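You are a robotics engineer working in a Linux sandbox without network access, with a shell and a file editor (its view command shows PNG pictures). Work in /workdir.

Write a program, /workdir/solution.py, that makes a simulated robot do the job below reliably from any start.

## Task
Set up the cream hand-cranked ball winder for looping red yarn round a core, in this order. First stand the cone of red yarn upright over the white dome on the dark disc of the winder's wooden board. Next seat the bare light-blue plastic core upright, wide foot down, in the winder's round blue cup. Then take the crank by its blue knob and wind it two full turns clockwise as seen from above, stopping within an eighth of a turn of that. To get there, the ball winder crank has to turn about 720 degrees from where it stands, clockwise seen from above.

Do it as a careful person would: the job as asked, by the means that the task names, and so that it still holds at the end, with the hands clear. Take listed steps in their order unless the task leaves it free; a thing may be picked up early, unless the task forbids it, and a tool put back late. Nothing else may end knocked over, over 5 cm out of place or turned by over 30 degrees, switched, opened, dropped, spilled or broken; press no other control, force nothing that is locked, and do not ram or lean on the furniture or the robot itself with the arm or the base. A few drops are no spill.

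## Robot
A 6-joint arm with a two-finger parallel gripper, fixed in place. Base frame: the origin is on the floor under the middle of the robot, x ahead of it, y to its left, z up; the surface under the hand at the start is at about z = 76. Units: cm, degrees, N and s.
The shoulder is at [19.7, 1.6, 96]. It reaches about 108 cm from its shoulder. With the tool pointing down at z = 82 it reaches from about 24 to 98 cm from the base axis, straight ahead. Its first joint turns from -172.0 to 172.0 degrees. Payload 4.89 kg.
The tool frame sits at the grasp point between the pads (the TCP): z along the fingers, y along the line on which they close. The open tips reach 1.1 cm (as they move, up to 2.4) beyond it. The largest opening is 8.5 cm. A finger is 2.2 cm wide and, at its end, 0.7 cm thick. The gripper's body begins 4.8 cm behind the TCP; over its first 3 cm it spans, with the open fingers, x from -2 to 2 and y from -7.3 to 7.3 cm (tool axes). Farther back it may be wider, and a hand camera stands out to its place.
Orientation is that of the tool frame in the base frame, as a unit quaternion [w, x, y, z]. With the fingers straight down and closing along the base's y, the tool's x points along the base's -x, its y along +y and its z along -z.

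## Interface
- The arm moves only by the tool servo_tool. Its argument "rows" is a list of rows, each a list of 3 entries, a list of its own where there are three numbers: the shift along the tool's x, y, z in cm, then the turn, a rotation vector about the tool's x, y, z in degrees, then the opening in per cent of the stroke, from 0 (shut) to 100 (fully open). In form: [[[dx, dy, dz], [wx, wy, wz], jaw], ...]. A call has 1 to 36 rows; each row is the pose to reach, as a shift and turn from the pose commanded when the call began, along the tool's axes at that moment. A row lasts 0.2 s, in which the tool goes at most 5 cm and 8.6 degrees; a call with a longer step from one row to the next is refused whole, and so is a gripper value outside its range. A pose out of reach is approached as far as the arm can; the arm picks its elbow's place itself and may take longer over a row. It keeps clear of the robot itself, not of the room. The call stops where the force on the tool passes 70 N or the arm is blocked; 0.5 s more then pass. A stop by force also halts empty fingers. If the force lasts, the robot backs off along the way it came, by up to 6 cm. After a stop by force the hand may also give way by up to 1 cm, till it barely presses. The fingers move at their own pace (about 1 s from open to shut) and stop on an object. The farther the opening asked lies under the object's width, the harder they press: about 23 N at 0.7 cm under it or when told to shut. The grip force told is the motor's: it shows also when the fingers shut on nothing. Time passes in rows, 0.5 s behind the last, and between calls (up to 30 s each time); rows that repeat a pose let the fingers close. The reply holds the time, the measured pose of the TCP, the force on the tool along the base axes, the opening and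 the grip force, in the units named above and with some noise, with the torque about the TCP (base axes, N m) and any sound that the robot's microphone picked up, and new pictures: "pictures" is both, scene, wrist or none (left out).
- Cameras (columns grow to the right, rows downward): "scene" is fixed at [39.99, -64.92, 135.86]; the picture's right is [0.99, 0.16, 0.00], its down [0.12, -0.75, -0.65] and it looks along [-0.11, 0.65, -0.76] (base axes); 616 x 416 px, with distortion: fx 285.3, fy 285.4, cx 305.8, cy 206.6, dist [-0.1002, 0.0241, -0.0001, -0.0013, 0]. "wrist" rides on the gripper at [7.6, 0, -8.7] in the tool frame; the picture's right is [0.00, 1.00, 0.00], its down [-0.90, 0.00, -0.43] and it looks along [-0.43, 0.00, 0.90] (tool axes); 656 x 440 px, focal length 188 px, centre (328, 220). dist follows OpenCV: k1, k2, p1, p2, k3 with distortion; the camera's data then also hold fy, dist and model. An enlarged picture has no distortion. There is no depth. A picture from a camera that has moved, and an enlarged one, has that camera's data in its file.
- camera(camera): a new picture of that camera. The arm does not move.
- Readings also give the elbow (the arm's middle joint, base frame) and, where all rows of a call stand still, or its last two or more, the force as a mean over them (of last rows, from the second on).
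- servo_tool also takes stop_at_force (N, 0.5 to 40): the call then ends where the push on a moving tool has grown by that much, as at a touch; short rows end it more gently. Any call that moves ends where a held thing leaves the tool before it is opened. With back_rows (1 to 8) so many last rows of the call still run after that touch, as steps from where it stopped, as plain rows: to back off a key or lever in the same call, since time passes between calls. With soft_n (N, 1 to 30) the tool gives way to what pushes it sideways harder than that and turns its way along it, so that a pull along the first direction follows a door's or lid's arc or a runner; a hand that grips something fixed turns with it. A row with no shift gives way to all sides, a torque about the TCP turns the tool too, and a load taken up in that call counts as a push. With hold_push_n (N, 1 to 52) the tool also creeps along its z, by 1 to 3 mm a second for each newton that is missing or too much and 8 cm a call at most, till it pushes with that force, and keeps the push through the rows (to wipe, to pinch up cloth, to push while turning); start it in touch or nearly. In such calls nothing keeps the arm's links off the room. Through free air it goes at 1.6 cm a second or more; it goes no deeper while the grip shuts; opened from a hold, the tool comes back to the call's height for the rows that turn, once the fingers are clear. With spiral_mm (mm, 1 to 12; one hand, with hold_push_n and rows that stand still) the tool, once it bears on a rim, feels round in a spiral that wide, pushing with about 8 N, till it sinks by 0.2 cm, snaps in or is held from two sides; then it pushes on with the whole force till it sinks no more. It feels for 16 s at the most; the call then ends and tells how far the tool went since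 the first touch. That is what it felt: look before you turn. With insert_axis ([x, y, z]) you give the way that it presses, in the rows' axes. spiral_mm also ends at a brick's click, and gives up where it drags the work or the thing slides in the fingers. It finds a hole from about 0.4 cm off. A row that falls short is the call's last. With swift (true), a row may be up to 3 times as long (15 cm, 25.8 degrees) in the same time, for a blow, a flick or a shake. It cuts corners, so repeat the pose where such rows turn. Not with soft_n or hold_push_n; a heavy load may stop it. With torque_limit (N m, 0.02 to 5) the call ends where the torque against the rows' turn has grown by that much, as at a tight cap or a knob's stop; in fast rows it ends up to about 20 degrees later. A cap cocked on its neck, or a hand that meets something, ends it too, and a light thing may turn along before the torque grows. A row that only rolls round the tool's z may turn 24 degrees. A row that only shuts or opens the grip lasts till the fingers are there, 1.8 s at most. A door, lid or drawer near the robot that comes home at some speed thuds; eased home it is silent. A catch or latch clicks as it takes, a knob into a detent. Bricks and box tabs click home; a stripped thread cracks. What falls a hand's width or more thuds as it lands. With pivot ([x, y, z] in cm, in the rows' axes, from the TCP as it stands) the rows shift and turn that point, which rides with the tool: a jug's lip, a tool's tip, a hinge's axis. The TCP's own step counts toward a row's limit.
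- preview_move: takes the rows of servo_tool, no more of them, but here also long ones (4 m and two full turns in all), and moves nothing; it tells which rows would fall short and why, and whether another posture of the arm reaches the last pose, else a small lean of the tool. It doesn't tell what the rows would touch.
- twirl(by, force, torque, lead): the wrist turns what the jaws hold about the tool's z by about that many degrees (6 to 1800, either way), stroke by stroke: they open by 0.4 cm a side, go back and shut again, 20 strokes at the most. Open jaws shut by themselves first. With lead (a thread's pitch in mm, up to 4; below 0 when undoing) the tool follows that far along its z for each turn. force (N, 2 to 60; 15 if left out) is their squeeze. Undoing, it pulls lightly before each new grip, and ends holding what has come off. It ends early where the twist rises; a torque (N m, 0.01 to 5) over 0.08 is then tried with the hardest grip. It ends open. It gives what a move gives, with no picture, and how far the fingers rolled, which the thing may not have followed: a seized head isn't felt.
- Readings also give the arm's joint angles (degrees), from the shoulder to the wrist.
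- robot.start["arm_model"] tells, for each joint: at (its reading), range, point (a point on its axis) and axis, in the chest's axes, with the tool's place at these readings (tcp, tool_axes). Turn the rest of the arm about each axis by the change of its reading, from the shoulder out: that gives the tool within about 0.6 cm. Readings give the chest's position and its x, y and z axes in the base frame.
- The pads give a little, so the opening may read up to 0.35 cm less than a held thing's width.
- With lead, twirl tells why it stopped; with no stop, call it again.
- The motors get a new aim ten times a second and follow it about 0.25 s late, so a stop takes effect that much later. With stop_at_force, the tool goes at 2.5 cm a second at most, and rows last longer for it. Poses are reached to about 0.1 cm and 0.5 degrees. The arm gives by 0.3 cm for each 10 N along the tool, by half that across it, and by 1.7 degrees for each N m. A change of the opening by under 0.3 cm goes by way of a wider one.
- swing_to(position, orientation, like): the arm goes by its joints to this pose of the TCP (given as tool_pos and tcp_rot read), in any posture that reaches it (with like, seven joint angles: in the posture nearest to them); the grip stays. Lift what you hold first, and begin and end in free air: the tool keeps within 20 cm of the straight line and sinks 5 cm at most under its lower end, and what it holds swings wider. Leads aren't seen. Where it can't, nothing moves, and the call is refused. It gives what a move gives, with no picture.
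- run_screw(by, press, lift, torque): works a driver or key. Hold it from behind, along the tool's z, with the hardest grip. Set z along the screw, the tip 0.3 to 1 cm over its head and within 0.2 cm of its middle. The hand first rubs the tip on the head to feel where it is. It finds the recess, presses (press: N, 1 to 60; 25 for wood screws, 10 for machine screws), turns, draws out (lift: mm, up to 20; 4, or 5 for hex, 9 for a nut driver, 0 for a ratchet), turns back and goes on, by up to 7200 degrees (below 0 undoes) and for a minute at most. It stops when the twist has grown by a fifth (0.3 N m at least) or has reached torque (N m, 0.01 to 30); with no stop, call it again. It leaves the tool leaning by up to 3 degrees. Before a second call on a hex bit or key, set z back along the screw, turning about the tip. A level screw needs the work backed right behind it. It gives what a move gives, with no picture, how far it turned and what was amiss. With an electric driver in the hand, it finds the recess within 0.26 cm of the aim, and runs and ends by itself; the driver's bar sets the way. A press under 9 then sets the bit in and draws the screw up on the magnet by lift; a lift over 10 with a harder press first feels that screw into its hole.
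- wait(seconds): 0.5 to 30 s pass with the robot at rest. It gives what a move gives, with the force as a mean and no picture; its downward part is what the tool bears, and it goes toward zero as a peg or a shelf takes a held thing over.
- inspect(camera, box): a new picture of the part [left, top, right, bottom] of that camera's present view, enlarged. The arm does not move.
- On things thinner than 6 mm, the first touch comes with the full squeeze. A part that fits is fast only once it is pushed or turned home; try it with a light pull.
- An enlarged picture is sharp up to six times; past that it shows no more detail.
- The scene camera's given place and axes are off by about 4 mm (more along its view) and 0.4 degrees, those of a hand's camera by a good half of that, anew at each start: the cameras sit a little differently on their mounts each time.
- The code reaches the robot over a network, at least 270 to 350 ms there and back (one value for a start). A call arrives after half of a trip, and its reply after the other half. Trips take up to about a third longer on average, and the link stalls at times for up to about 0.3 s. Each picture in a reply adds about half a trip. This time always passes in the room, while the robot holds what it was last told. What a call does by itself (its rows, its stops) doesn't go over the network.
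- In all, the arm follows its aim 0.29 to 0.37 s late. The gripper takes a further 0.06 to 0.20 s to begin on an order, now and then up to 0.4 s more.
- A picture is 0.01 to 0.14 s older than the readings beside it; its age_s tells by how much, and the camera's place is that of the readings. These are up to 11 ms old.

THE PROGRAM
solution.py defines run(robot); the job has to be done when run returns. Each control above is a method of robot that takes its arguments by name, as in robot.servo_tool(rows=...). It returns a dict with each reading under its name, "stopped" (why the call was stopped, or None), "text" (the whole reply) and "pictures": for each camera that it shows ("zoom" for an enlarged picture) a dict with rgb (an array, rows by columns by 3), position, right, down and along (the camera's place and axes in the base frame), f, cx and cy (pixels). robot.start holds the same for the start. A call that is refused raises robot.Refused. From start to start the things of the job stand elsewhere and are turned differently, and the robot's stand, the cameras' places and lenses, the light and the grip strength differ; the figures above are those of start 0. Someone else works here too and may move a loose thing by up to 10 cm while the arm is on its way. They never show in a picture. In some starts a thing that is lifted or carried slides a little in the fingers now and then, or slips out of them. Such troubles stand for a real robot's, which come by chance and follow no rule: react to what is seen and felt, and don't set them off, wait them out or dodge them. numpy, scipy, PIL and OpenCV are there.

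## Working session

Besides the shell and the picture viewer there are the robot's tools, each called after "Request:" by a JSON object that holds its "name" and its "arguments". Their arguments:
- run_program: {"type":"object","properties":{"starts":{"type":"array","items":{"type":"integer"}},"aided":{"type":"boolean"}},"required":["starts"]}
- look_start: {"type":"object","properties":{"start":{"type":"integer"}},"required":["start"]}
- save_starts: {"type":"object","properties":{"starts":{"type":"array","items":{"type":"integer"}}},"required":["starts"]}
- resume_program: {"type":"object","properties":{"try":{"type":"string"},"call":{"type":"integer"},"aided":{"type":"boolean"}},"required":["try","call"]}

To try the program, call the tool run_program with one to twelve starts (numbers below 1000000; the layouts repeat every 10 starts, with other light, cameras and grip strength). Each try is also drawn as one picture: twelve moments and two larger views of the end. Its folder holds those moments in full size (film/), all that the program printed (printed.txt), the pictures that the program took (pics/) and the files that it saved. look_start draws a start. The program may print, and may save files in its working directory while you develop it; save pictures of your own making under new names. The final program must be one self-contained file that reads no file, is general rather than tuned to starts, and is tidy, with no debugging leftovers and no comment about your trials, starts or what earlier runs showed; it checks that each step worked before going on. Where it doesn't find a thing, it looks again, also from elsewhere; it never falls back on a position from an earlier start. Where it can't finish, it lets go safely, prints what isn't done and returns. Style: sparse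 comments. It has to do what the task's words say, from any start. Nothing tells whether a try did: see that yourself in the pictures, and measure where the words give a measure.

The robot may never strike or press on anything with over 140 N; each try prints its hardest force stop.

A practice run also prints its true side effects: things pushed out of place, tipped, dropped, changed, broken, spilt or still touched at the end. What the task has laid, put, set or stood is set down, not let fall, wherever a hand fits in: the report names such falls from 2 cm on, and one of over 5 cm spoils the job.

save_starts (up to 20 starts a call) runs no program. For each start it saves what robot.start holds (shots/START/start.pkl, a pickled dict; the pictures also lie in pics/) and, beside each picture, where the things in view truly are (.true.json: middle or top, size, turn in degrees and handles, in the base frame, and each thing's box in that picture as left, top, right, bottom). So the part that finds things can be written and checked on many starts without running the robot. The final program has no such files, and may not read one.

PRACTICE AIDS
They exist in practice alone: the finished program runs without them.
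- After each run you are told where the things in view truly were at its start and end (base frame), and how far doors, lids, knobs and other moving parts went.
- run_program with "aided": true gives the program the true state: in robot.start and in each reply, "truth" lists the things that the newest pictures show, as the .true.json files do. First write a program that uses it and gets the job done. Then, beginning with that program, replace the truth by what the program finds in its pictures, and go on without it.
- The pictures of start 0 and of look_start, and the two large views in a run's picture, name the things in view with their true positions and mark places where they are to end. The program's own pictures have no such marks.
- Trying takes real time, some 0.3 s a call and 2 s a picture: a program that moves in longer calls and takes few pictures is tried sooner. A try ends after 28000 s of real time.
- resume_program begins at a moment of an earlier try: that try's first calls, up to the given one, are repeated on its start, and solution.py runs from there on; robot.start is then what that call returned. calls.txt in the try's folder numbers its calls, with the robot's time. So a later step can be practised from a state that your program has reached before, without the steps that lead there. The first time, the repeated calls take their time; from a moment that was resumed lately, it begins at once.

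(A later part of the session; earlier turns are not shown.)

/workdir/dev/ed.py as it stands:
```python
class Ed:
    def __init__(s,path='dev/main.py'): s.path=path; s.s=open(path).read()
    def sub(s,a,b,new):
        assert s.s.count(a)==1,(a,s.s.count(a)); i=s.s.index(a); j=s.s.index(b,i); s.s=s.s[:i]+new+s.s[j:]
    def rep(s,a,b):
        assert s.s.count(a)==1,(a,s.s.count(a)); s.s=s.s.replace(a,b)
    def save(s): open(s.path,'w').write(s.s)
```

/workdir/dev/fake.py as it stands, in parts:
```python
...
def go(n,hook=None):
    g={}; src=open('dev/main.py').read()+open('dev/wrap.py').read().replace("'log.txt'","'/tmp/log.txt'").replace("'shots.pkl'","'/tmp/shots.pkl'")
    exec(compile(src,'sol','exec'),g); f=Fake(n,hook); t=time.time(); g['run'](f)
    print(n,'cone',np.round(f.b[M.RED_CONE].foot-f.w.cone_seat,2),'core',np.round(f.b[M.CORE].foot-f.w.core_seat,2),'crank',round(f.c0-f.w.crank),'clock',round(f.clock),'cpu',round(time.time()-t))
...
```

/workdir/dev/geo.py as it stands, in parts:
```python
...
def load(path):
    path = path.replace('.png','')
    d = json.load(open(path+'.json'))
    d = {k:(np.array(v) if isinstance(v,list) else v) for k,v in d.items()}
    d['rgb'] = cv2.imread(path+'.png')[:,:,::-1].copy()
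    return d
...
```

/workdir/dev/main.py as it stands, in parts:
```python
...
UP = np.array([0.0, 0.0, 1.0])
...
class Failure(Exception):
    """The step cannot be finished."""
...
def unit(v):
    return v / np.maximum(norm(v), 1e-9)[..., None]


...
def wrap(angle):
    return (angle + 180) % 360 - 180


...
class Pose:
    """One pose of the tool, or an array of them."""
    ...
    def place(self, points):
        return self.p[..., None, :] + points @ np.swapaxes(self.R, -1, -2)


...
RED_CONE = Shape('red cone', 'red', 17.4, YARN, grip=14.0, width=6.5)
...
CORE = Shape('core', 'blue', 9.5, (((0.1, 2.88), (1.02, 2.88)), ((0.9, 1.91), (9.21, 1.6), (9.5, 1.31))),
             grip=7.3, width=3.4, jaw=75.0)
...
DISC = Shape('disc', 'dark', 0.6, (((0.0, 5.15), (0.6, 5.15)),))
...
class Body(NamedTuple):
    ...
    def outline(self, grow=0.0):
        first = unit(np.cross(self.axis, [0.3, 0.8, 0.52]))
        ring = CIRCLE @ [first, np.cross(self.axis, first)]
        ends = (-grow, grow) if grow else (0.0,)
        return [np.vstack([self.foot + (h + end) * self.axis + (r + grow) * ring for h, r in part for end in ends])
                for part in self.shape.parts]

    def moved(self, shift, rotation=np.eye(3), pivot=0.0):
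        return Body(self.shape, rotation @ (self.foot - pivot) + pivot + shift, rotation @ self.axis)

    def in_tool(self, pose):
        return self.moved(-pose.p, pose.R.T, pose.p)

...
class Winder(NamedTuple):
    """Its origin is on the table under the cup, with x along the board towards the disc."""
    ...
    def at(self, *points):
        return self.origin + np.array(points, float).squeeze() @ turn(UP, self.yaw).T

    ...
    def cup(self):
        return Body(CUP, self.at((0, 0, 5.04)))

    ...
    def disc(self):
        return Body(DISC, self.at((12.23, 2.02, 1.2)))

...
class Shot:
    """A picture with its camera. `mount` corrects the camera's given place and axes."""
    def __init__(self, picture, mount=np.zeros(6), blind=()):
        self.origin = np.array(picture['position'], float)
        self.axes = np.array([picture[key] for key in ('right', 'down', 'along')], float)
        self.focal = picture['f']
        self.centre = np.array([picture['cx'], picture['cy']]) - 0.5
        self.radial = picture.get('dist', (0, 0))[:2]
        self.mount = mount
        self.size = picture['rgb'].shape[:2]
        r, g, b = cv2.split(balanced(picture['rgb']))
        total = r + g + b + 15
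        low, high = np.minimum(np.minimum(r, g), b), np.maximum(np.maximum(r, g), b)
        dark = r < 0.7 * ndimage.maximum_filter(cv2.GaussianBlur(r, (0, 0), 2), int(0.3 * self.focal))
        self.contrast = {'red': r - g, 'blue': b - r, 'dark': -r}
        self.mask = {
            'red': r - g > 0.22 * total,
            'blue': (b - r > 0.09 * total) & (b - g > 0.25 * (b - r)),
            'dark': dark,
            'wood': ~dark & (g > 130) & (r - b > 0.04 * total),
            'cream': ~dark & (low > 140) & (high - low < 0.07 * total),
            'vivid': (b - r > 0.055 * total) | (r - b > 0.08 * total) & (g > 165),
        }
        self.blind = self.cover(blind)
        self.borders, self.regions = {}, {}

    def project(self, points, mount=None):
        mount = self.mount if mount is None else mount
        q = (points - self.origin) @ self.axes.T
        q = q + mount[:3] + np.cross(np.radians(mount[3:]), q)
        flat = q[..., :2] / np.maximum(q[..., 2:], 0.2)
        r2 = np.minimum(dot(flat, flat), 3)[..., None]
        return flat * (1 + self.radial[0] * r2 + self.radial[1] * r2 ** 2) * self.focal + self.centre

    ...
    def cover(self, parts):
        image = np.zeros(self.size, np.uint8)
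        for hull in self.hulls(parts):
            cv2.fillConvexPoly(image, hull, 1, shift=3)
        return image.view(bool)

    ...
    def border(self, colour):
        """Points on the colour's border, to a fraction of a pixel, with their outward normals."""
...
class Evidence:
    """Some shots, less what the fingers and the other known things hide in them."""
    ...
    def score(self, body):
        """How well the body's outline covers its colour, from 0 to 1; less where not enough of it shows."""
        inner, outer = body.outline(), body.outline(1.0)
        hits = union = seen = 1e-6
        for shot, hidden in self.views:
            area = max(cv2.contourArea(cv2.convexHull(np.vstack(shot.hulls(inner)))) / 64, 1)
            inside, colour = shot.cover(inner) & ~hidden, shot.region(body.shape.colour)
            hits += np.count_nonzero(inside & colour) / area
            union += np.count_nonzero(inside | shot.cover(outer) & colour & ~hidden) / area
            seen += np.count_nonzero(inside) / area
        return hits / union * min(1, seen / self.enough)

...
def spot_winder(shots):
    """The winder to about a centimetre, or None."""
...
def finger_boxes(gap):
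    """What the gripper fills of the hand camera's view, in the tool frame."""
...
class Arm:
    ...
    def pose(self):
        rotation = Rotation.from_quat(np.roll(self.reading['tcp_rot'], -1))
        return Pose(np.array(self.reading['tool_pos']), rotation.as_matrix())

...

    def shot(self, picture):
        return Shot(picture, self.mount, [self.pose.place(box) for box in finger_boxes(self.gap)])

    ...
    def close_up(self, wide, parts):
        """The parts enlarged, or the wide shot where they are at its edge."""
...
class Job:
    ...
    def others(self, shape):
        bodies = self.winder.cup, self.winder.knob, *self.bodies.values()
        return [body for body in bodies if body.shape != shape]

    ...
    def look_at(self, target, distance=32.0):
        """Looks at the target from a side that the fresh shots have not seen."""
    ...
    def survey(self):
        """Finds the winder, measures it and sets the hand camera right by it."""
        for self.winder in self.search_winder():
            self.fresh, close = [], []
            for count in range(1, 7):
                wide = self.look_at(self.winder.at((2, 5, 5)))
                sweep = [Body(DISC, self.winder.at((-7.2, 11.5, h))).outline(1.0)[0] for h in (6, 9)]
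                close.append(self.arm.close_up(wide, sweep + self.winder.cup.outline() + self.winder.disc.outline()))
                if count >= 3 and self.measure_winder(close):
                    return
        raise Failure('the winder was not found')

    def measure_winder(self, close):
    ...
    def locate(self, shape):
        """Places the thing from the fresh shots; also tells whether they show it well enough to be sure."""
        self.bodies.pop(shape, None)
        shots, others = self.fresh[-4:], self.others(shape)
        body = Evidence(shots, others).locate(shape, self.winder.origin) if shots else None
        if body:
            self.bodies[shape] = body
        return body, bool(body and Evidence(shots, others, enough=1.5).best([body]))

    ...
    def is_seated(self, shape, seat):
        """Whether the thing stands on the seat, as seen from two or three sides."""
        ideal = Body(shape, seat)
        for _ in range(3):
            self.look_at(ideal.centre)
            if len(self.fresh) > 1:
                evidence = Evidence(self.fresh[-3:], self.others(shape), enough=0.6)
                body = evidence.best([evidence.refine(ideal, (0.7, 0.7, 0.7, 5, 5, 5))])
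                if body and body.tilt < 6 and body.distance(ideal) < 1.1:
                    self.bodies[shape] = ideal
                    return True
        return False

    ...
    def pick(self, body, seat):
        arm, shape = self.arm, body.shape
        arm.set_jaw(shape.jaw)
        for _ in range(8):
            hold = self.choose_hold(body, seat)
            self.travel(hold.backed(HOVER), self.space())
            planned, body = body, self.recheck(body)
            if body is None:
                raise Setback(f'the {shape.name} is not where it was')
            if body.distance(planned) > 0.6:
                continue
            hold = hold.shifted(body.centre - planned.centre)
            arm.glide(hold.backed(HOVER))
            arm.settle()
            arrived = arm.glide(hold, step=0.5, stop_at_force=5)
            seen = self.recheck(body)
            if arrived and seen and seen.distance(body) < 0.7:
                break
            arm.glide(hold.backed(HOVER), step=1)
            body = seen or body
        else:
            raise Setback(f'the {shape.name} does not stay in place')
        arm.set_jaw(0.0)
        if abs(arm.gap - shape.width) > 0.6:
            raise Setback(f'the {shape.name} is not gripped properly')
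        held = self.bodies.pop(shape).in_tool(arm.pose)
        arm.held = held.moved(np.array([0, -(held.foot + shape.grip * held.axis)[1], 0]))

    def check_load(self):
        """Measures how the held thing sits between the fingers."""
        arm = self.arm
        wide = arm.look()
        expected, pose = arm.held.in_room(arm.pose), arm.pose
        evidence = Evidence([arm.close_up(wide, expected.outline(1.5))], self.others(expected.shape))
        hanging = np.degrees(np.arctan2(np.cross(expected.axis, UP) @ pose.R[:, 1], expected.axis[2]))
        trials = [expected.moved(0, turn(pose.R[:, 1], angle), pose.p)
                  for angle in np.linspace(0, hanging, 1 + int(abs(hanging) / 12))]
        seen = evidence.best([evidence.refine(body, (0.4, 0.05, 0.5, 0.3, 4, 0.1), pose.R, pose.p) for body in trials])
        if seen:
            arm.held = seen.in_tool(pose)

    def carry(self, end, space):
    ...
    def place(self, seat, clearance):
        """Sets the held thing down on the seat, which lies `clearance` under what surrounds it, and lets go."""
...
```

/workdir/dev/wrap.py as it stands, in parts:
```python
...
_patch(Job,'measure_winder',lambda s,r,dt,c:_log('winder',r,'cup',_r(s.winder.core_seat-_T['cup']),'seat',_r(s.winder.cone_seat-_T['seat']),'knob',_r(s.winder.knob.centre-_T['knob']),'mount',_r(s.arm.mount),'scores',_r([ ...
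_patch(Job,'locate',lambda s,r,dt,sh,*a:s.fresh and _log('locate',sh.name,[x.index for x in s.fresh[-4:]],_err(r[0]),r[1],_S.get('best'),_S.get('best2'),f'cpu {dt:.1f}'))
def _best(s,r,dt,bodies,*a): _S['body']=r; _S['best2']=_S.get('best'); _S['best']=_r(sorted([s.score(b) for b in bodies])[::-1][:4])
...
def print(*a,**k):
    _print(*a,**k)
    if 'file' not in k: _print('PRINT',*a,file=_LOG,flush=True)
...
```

View /workdir/runs/008_start7/film.png

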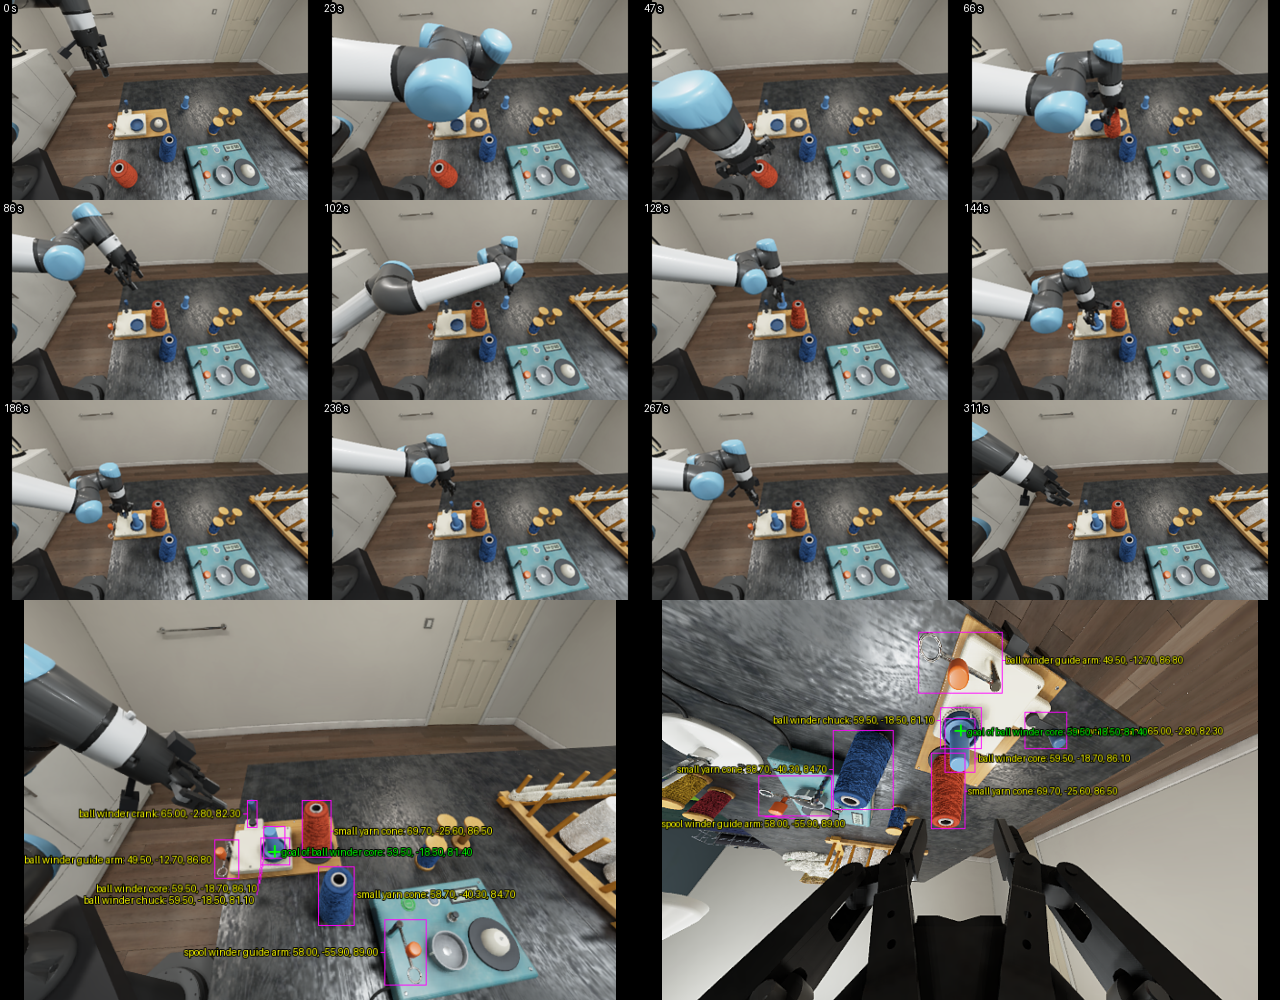

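```bash
cd /workdir; ls runs/008_start7/pics/*.png | xargs -n1 basename | tr '\n' ' '; python -c "
import pickle,numpy as np;S=pickle.load(open('runs/008_start7/shots.pkl','rb'));print([s[0] for s in S]);print(np.load('/tmp/mount7.npy').round(2))"; head -5 runs/008_start7/calls.txt | cut -c1-200
```

```text
000_scene.png 000_wrist.png 002_wrist.png 003_zoom.png 007_wrist.png 008_zoom.png 012_wrist.png 013_zoom.png 016_wrist.png 018_wrist.png 023_wrist.png 027_wrist.png 028_zoom.png 031_wrist.png 032_zoom.png 043_wrist.png 046_wrist.png 050_wrist.png 055_wrist.png 058_wrist.png 060_zoom.png 064_wrist.png 065_zoom.png 076_wrist.png 079_wrist.png 081_wrist.png 092_wrist.png 103_wrist.png 113_wrist.png 125_wrist.png 127_wrist.png 130_wrist.png 132_wrist.png [0, 2, 3, 5, 6, 9, 10, 12, 14, 17, 20, 21, 23, 24, 32, 34, 37, 41, 44, 45, 48, 49, 58, 60, 62, 71, 80, 88, 98, 100, 102, 104]
[-0.05  0.12 -0.11  0.35  0.25 -0.05]
1 3.4 s servo_tool
2 4.6 s servo_tool
3 5.2 s inspect
4 12.1 s servo_tool
5 13.4 s servo_tool
```

```bash
cd /workdir; cat > dev/replay.py <<'E'
import sys,pickle,glob; sys.path.insert(0,'dev')
from main import *
def load(run):
    S=pickle.load(open(f'runs/{run}/shots.pkl','rb')); F=sorted([f for f in glob.glob(f'runs/{run}/pics/*.png') if 'scene' not in f],key=lambda f:int(f.split('/')[-1].split('_')[0]))
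    assert len(S)==len(F),(len(S),len(F))
    out=[]; mount=S[-1][5].copy()
    for (n,pic,p,R,gap,m,T),f in zip(S,F):
        pic=dict(pic,rgb=cv2.imread(f)[:,:,::-1].copy()); pose=Pose(p,R)
        sh=Shot(pic,mount,[pose.place(b) for b in finger_boxes(gap)]); sh.raw=pic['rgb']; sh.T=T; sh.pose=pose; sh.zoom='zoom' in f; sh.n=n; out.append(sh)
    return out
def true_winder(T):
    return Winder(np.append(T['cup'][:2],76),T['yaw']-180,T['yaw']-90-T.get('now',0))
def true_body(T,shape):
    return Body(shape,T[shape.name][0]-UP*shape.length/2)
def draw(sh,bodies,colour=None,k=3,pad=25):
    im=sh.raw[:,:,::-1].copy(); im=cv2.resize(im,None,fx=k,fy=k,interpolation=cv2.INTER_CUBIC)
    if colour:
        for q in sh.border(colour)[0]: cv2.circle(im,tuple(np.round((q+.5)*k-.5).astype(int).tolist()),1,(255,0,255),-1)
    pts=[]
    for b in bodies:
        for part in b.outline():
            uv=(sh.project(part)+.5)*k-.5; pts.append(uv)
            cv2.polylines(im,[cv2.convexHull(np.round(uv*8).astype(np.int32))],True,(0,255,0),1,cv2.LINE_AA,3)
    pts=np.vstack(pts); lo=np.maximum(pts.min(0)-pad,0).astype(int); hi=(pts.max(0)+pad).astype(int)
    return im[lo[1]:hi[1],lo[0]:hi[0]]
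def sheet(ims,path,h=330,cols=5):
    ims=[cv2.resize(i,None,fx=h/max(i.shape[:2]),fy=h/max(i.shape[:2]),interpolation=cv2.INTER_AREA) if i.size else np.zeros((9,9,3),np.uint8) for i in ims]
    W=np.zeros((h*((len(ims)+cols-1)//cols)+2,h*cols+2,3),np.uint8)
    for k,i in enumerate(ims): W[h*(k//cols):h*(k//cols)+i.shape[0],h*(k%cols):h*(k%cols)+i.shape[1]]=i
    cv2.imwrite(path,W)
E
python - <<'E'
import sys; sys.path.insert(0,'/workdir/dev')
from replay import *
S=load('008_start7'); w=true_winder(S[22].T)
ims=[draw(S[i],[true_body(S[i].T,CORE),w.cup],'blue',5) for i in (22,23,29,30,31)]
ims+=[draw(S[i],[true_body(S[i].T,CORE)],'blue',3) for i in (16,17,19,21)]+[draw(S[25],[true_winder(S[25].T).knob],'blue',5)]
sheet(ims,'/tmp/a.png')
for i in (22,23,29,30,31):
    b=true_body(S[i].T,CORE); print(i,[round(Evidence([S[i]],[w.cup,true_body(S[i].T,RED_CONE)],enough=e).score(b),2) for e in (0.01,1)])
E
```

```text
22 [np.float64(0.6), np.float64(0.16)]
23 [np.float64(0.79), np.float64(0.23)]
29 [np.float64(0.86), np.float64(0.27)]
30 [np.float64(0.88), np.float64(0.27)]
31 [np.float64(0.89), np.float64(0.23)]
```

View /tmp/a.png

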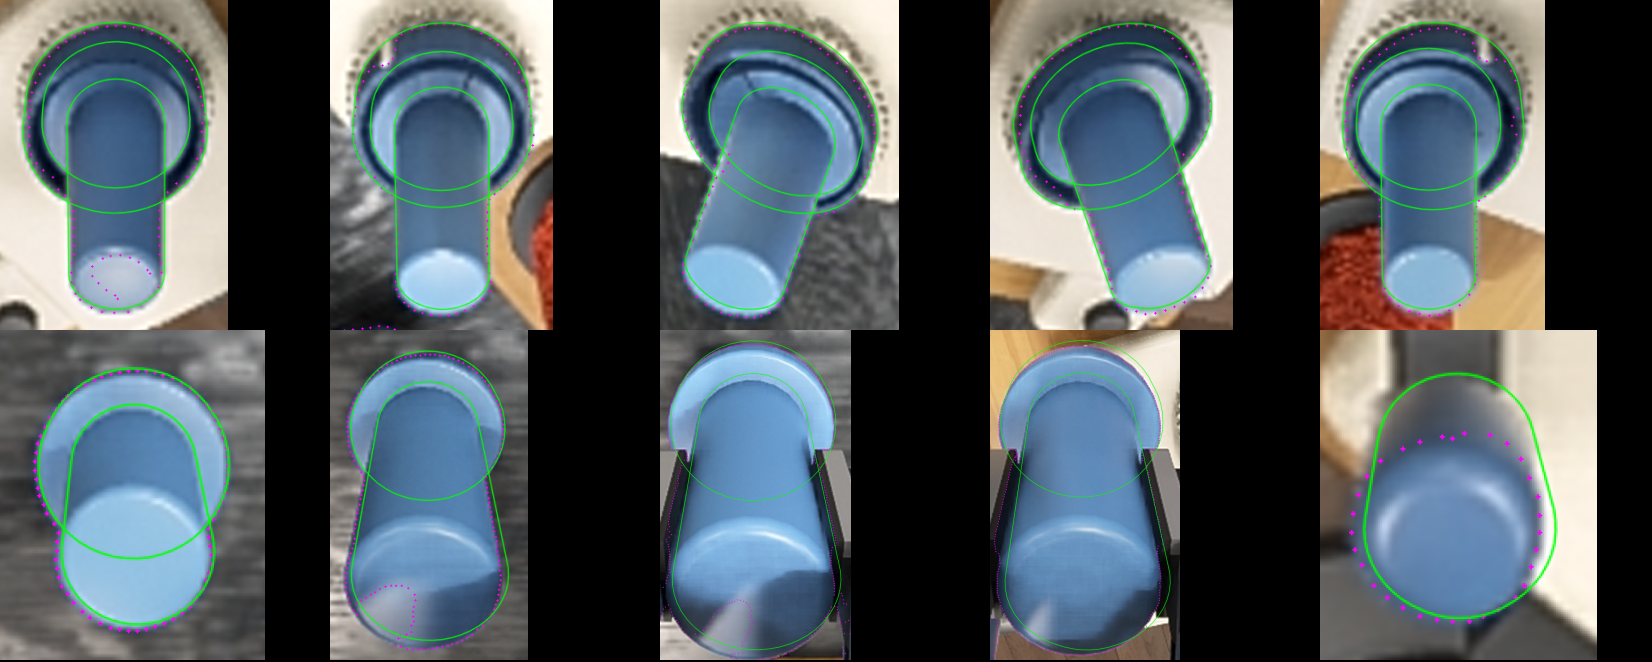

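```bash
cd /workdir; python - <<'E'
import sys; sys.path.insert(0,'dev')
from ed import Ed
e=Ed()
e.rep("        self.blind = self.cover(blind)\n","        self.faint = {'red': r - g > 0.14 * total, 'blue': (b - r > 0.045 * total) & (b - g > 0.25 * (b - r))}\n        self.blind = self.cover(blind)\n")
e.rep("hits += np.count_nonzero(inside & colour) / area","hits += np.count_nonzero(inside & (colour | shot.faint[body.shape.colour])) / area")
e.rep("enough=0.6)","enough=0.45)")
e.sub("            for count in range(1, 7):","        raise Failure('the winder was not found')",'''            for count, distance in enumerate((32, 32, 32, 20, 20, 32, 26, 32), 1):
                wide = self.look_at(self.winder.at((2, 5, 5) if distance > 25 else (3, 1, 6)), distance)
                marks = self.winder.cup.outline(1.0) + self.winder.disc.outline(1.0)
                if distance > 25:
                    marks += Body(DISC, self.winder.at((-7.2, 11.5, 8))).outline(1.5)
                close.append(self.arm.close_up(wide, marks))
                if count == 3:
                    self.winder = spot_winder(self.fresh) or self.winder
                if count >= 5 and self.measure_winder(close):
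                    return
''')
e.rep('''        held = self.bodies.pop(shape).in_tool(arm.pose)
        arm.held = held.moved(np.array([0, -(held.foot + shape.grip * held.axis)[1], 0]))
''','''        arm.take(self.bodies.pop(shape))
''')
e.rep("(0.4, 0.05, 0.5, 0.3, 4, 0.1)","(0.4, 0.2, 0.5, 0.1, 4, 0.1)")
e.rep("            arm.held = seen.in_tool(pose)\n","            arm.take(seen)\n")
e.rep('''    def shot(self, picture):''','''    def take(self, body):
        """Notes the body as held; the pads centre it between them."""
        held = body.in_tool(self.pose)
        self.held = Body(body.shape, held.foot * (1, 0, 1), unit(held.axis * (1, 0, 1)))

    def shot(self, picture):''')
e.rep("shots, others = self.fresh[-4:], self.others(shape)","shots, others = self.fresh[-5:], self.others(shape)")
e.save()
e=Ed('dev/wrap.py'); e.rep("s.fresh[-4:]","s.fresh[-5:]"); e.save()
E
python dev/fake.py 1 2>&1 | tail -8; head -12 /tmp/log.txt | cut -c1-200; cat dev/main.py dev/wrap.py > solution.py
```

```text
Done: the crank has turned 720 degrees.
1 cone [-0.09 -0.04 -0.09] core [-0.05 -0.03 -0.09] crank 720 clock 183 cpu 21
  route [38.0, -22.0, 112.0] [[38.0, -22.0, 112.0], [38.0, -28.0, 109.0], [39.0, -42.0, 102.0], [39.0, -42.0, 102.0]] cpu 0.1
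look_at [47.0, -45.0, 81.0] from [39.0, -42.0, 102.0] az=160 lean=30 shot 1 call 2 cpu 0.2
  route [39.0, -42.0, 102.0] [[39.0, -42.0, 102.0], [44.0, -44.0, 102.0], [55.0, -48.0, 102.0], [55.0, -48.0, 102.0]] cpu 0.1
look_at [47.0, -45.0, 81.0] from [55.0, -48.0, 102.0] az=-20 lean=30 shot 3 call 5 cpu 0.2
  route [55.0, -48.0, 102.0] [[55.0, -48.0, 102.0], [55.0, -47.0, 102.0], [52.0, -37.0, 102.0], [52.0, -37.0, 102.0]] cpu 0.1
look_at [47.0, -45.0, 81.0] from [52.0, -37.0, 102.0] az=60 lean=30 shot 5 call 8 cpu 0.3
  route [52.0, -37.0, 102.0] [[52.0, -37.0, 102.0], [50.0, -42.0, 101.0], [48.0, -53.0, 98.0], [48.0, -52.0, 94.0]] cpu 0.1
look_at [48.0, -50.0, 82.0] from [48.0, -52.0, 94.0] az=-100 lean=30 shot 7 call 11 cpu 0.3
  route [48.0, -52.0, 94.0] [[48.0, -53.0, 98.0], [48.0, -52.0, 98.0], [55.0, -48.0, 98.0], [54.0, -48.0, 92.0]] cpu 0.1
look_at [48.0, -50.0, 82.0] from [54.0, -48.0, 92.0] az=-160 lean=10 shot 9 call 14 cpu 0.3
winder True cup [-0.01, -0.0, -0.0] seat [-0.01, 0.02, -0.0] knob [0.02, -0.02, -0.0] mount [-0.03, 0.03, -0.08, 0.0, 0.04, 0.07] scores [0.97, 1.0] cpu 3.5
locate blue cone [1, 3, 5, 7, 9] blue cone c=[55.0, -60.6, 84.7] tilt=0.0 ERR=[-0.02, 0.07, -0.0] truetilt=0 True [0.99] [0.99, 0.99, 0.71, 0.69] cpu 1.3
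```

Request:
{"name": "run_program", "arguments": {"starts": [1,8,13,15], "aided": true}}

```text
start 1: the program ran to its end; ended at 352 s after 123 calls; force stops 0; side effects: none; picture: runs/009_start1/film.png
truly, at the start (base frame, cm): small yarn cone middle [36.1, -77.2, 84.7], turned 2.0 degrees; ball winder cone seat top [57.5, -49.0, 77.8], turned -180.0 degrees; ball winder core middle [83.9, -24.4, 80.7], turned 117.0 degrees; ball winder chuck top [45.2, -51.0, 81.4], turned -180.0 degrees; ball winder crank middle [38.0, -36.0, 82.3], turned to 0.0 degrees (shut 0.0, open 360.0); ball winder guide arm middle [34.0, -54.0, 86.8], turned to 0.0 degrees (shut 0.0, open 75.0); ball winder chuck middle [45.2, -51.0, 81.1], turned to 0.0 degrees (shut 0.0, open 360.0)
truly, at the end (base frame, cm): small yarn cone middle [57.3, -48.9, 86.5], turned 31.0 degrees; ball winder cone seat top [57.5, -49.0, 77.8], turned -180.0 degrees; ball winder core middle [45.0, -51.0, 86.1], turned 131.0 degrees; ball winder chuck top [45.2, -51.0, 81.4], turned -180.0 degrees; ball winder crank middle [38.0, -36.0, 82.3], turned to 720.0 degrees (shut 0.0, open 360.0); ball winder guide arm middle [34.0, -54.0, 86.8], turned to 0.0 degrees (shut 0.0, open 75.0); ball winder chuck middle [45.2, -51.0, 81.1], turned to 2880.0 degrees (shut 0.0, open 360.0); small yarn cone middle [55.0, -60.7, 84.8], turned 180.0 degrees
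truly, parts that move: ball winder crank turns from 0 (shut) to 360 (open) degrees: 0 at the start, -0.7 to 720 on the way, 720 at the end; ball winder guide arm turns from 0 (shut) to 75 (open) degrees: 0 at the start, 0 to 0 on the way, 0 at the end; ball winder chuck turns from 0 (shut) to 360 (open) degrees: 0 at the start, -2.9 to 2880 on the way, 2880 at the end; spool winder guide arm turns from 0 (shut) to 75 (open) degrees: 0 at the start, 0 to 0 on the way, 0 at the end; spool winder run key slides from 0 (shut) to 2 (open) mm: -0 at the start, -0 to -0 on the way, -0 at the end; spool winder chuck turns from 0 (shut) to 360 (open) degrees: -0 at the start, -0 to -0 on the way, -0 at the end; counter zero key slides from 0 (shut) to 2 (open) mm: -0 at the start, -0 to -0 on the way, -0 at the end
Done: the crank has turned 719 degrees.

start 8: the program ran to its end; ended at 366 s after 124 calls; force stops 0; side effects: none; picture: runs/009_start8/film.png
truly, at the start (base frame, cm): small yarn cone middle [45.5, -34.7, 84.7], turned -133.0 degrees; ball winder cone seat top [69.6, -25.8, 77.8], turned 135.0 degrees; ball winder core middle [94.0, -43.0, 80.7], turned -100.0 degrees; ball winder chuck top [59.5, -18.5, 81.4], turned 135.0 degrees; ball winder crank middle [65.1, -2.8, 82.3], turned to 0.0 degrees (shut 0.0, open 360.0); spool winder guide arm middle [58.0, -55.9, 89.0], turned to 0.0 degrees (shut 0.0, open 75.0); desk lamp plug middle [20.5, -64.1, 82.8], turned 135.0 degrees; spool winder plug middle [13.7, -57.3, 82.8], turned 135.0 degrees; spool winder cord middle [32.1, -59.7, 76.6]; small yarn cone middle [57.3, -38.9, 84.7], turned 135.0 degrees; desk lamp cord middle [29.0, -67.2, 76.7]; spool winder chuck middle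 [63.6, -65.1, 83.5], turned to -0.0 degrees (shut 0.0, open 360.0)
truly, at the end (base frame, cm): small yarn cone middle [69.6, -25.8, 86.5], turned -103.0 degrees; ball winder core middle [59.5, -18.6, 86.1], turned -129.0 degrees; ball winder chuck top [59.5, -18.5, 81.4], turned 135.0 degrees; ball winder crank middle [64.9, -2.7, 82.3], turned to 716.8 degrees (shut 0.0, open 360.0); ball winder guide arm middle [49.5, -12.7, 86.8], turned to 0.0 degrees (shut 0.0, open 75.0); ball winder chuck middle [59.5, -18.5, 81.1], turned to 2867.3 degrees (shut 0.0, open 360.0); small yarn cone middle [57.3, -38.9, 84.7], turned 135.0 degrees
truly, parts that move: ball winder crank turns from 0 (shut) to 360 (open) degrees: 0 at the start, -2.7 to 716.8 on the way, 716.8 at the end; spool winder guide arm turns from 0 (shut) to 75 (open) degrees: 0 at the start, 0 to 0 on the way, 0 at the end; spool winder chuck turns from 0 (shut) to 360 (open) degrees: -0 at the start, -0 to -0 on the way, -0 at the end; ball winder guide arm turns from 0 (shut) to 75 (open) degrees: 0 at the start, 0 to 0 on the way, 0 at the end; ball winder chuck turns from 0 (shut) to 360 (open) degrees: 0 at the start, -10.9 to 2867.3 on the way, 2867.3 at the end; spool winder run key slides from 0 (shut) to 2 (open) mm: -0 at the start, -0 to -0 on the way, -0 at the end; counter zero key slides from 0 (shut) to 2 (open) mm: -0 at the start, -0 to -0 on the way, -0 at the end
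Stopped: the core has left its seat. Not done: final check.

start 13: the program ran to its end; ended at 445 s after 155 calls; force stops 0; side effects: none; picture: runs/009_start13/film.png
truly, at the start (base frame, cm): small yarn cone middle [38.5, -32.2, 84.7], turned -35.0 degrees; ball winder cone seat top [66.1, -29.3, 77.8], turned 135.0 degrees; ball winder core middle [82.2, -28.4, 80.7], turned -149.0 degrees; ball winder chuck top [56.0, -22.1, 81.4], turned 135.0 degrees; ball winder crank middle [61.5, -6.4, 82.3], turned to 0.0 degrees (shut 0.0, open 360.0); ball winder guide arm middle [45.9, -16.3, 86.8], turned to 0.0 degrees (shut 0.0, open 75.0); small yarn cone middle [57.3, -46.0, 84.7], turned 135.0 degrees; spool winder guide arm middle [54.4, -59.4, 89.0], turned to 0.0 degrees (shut 0.0, open 75.0); ball winder chuck middle [56.0, -22.1, 81.1], turned to 0.0 degrees (shut 0.0, open 360.0)
truly, at the end (base frame, cm): small yarn cone middle [66.1, -29.2, 86.5], turned -2.0 degrees; ball winder cone seat top [66.1, -29.3, 77.8], turned 135.0 degrees; ball winder core middle [56.1, -21.9, 86.1], turned -150.0 degrees; ball winder chuck top [56.0, -22.1, 81.4], turned 135.0 degrees; ball winder crank middle [61.5, -6.3, 82.3], turned to 719.1 degrees (shut 0.0, open 360.0); ball winder guide arm middle [45.9, -16.3, 86.8], turned to 0.0 degrees (shut 0.0, open 75.0); ball winder chuck middle [56.0, -22.1, 81.1], turned to 2876.3 degrees (shut 0.0, open 360.0); small yarn cone middle [57.3, -46.0, 84.7], turned 135.0 degrees; spool winder guide arm middle [54.4, -59.4, 89.0], turned to 0.0 degrees (shut 0.0, open 75.0)
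truly, parts that move: ball winder crank turns from 0 (shut) to 360 (open) degrees: 0 at the start, -2 to 719.1 on the way, 719.1 at the end; ball winder guide arm turns from 0 (shut) to 75 (open) degrees: 0 at the start, 0 to 0 on the way, 0 at the end; spool winder guide arm turns from 0 (shut) to 75 (open) degrees: 0 at the start, 0 to 0 on the way, 0 at the end; ball winder chuck turns from 0 (shut) to 360 (open) degrees: 0 at the start, -7.8 to 2876.3 on the way, 2876.3 at the end; spool winder run key slides from 0 (shut) to 2 (open) mm: -0 at the start, -0 to -0 on the way, -0 at the end; counter zero key slides from 0 (shut) to 2 (open) mm: -0 at the start, -0 to -0 on the way, -0 at the end; spool winder chuck turns from 0 (shut) to 360 (open) degrees: -0 at the start, -0 to -0 on the way, -0 at the end
Trying again: the red cone slipped out.
Trying again: the core slipped out.
Done: the crank has turned 719 degrees.

start 15: the program ran to its end; ended at 326 s after 110 calls; force stops 0; side effects: none; picture: runs/009_start15/film.png
truly, at the start (base frame, cm): small yarn cone middle [40.3, -36.5, 84.7], turned 16.0 degrees; ball winder cone seat top [66.1, -29.3, 77.8], turned 135.0 degrees; ball winder core middle [87.5, -40.3, 80.7], turned 32.0 degrees; ball winder chuck top [56.0, -22.1, 81.4], turned 135.0 degrees; ball winder crank middle [61.5, -6.4, 82.3], turned to 0.0 degrees (shut 0.0, open 360.0); ball winder guide arm middle [45.9, -16.3, 86.8], turned to 0.0 degrees (shut 0.0, open 75.0); ball winder chuck middle [56.0, -22.1, 81.1], turned to 0.0 degrees (shut 0.0, open 360.0); small yarn cone middle [55.9, -44.5, 84.7], turned 135.0 degrees
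truly, at the end (base frame, cm): small yarn cone middle [66.1, -29.3, 86.5], turned 48.0 degrees; ball winder core middle [56.1, -22.1, 86.1], turned 31.0 degrees; ball winder chuck top [56.0, -22.1, 81.4], turned 135.0 degrees; ball winder crank middle [61.6, -6.4, 82.3], turned to 721.3 degrees (shut 0.0, open 360.0); ball winder guide arm middle [45.9, -16.3, 86.8], turned to 0.0 degrees (shut 0.0, open 75.0); ball winder chuck middle [56.0, -22.1, 81.1], turned to 2885.1 degrees (shut 0.0, open 360.0); small yarn cone middle [55.9, -44.5, 84.7], turned 135.0 degrees; spool winder guide arm middle [54.4, -59.4, 89.0], turned to 0.0 degrees (shut 0.0, open 75.0)
truly, parts that move: ball winder crank turns from 0 (shut) to 360 (open) degrees: 0 at the start, 0 to 721.3 on the way, 721.3 at the end; ball winder guide arm turns from 0 (shut) to 75 (open) degrees: 0 at the start, 0 to 0 on the way, 0 at the end; ball winder chuck turns from 0 (shut) to 360 (open) degrees: 0 at the start, 0 to 2885.3 on the way, 2885.1 at the end; spool winder guide arm turns from 0 (shut) to 75 (open) degrees: 0 at the start, 0 to 0 on the way, 0 at the end; spool winder run key slides from 0 (shut) to 2 (open) mm: -0 at the start, -0 to -0 on the way, -0 at the end; counter zero key slides from 0 (shut) to 2 (open) mm: -0 at the start, -0 to -0 on the way, -0 at the end; spool winder chuck turns from 0 (shut) to 360 (open) degrees: -0 at the start, -0 to -0 on the way, -0 at the end
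Done: the crank has turned 720 degrees.
```

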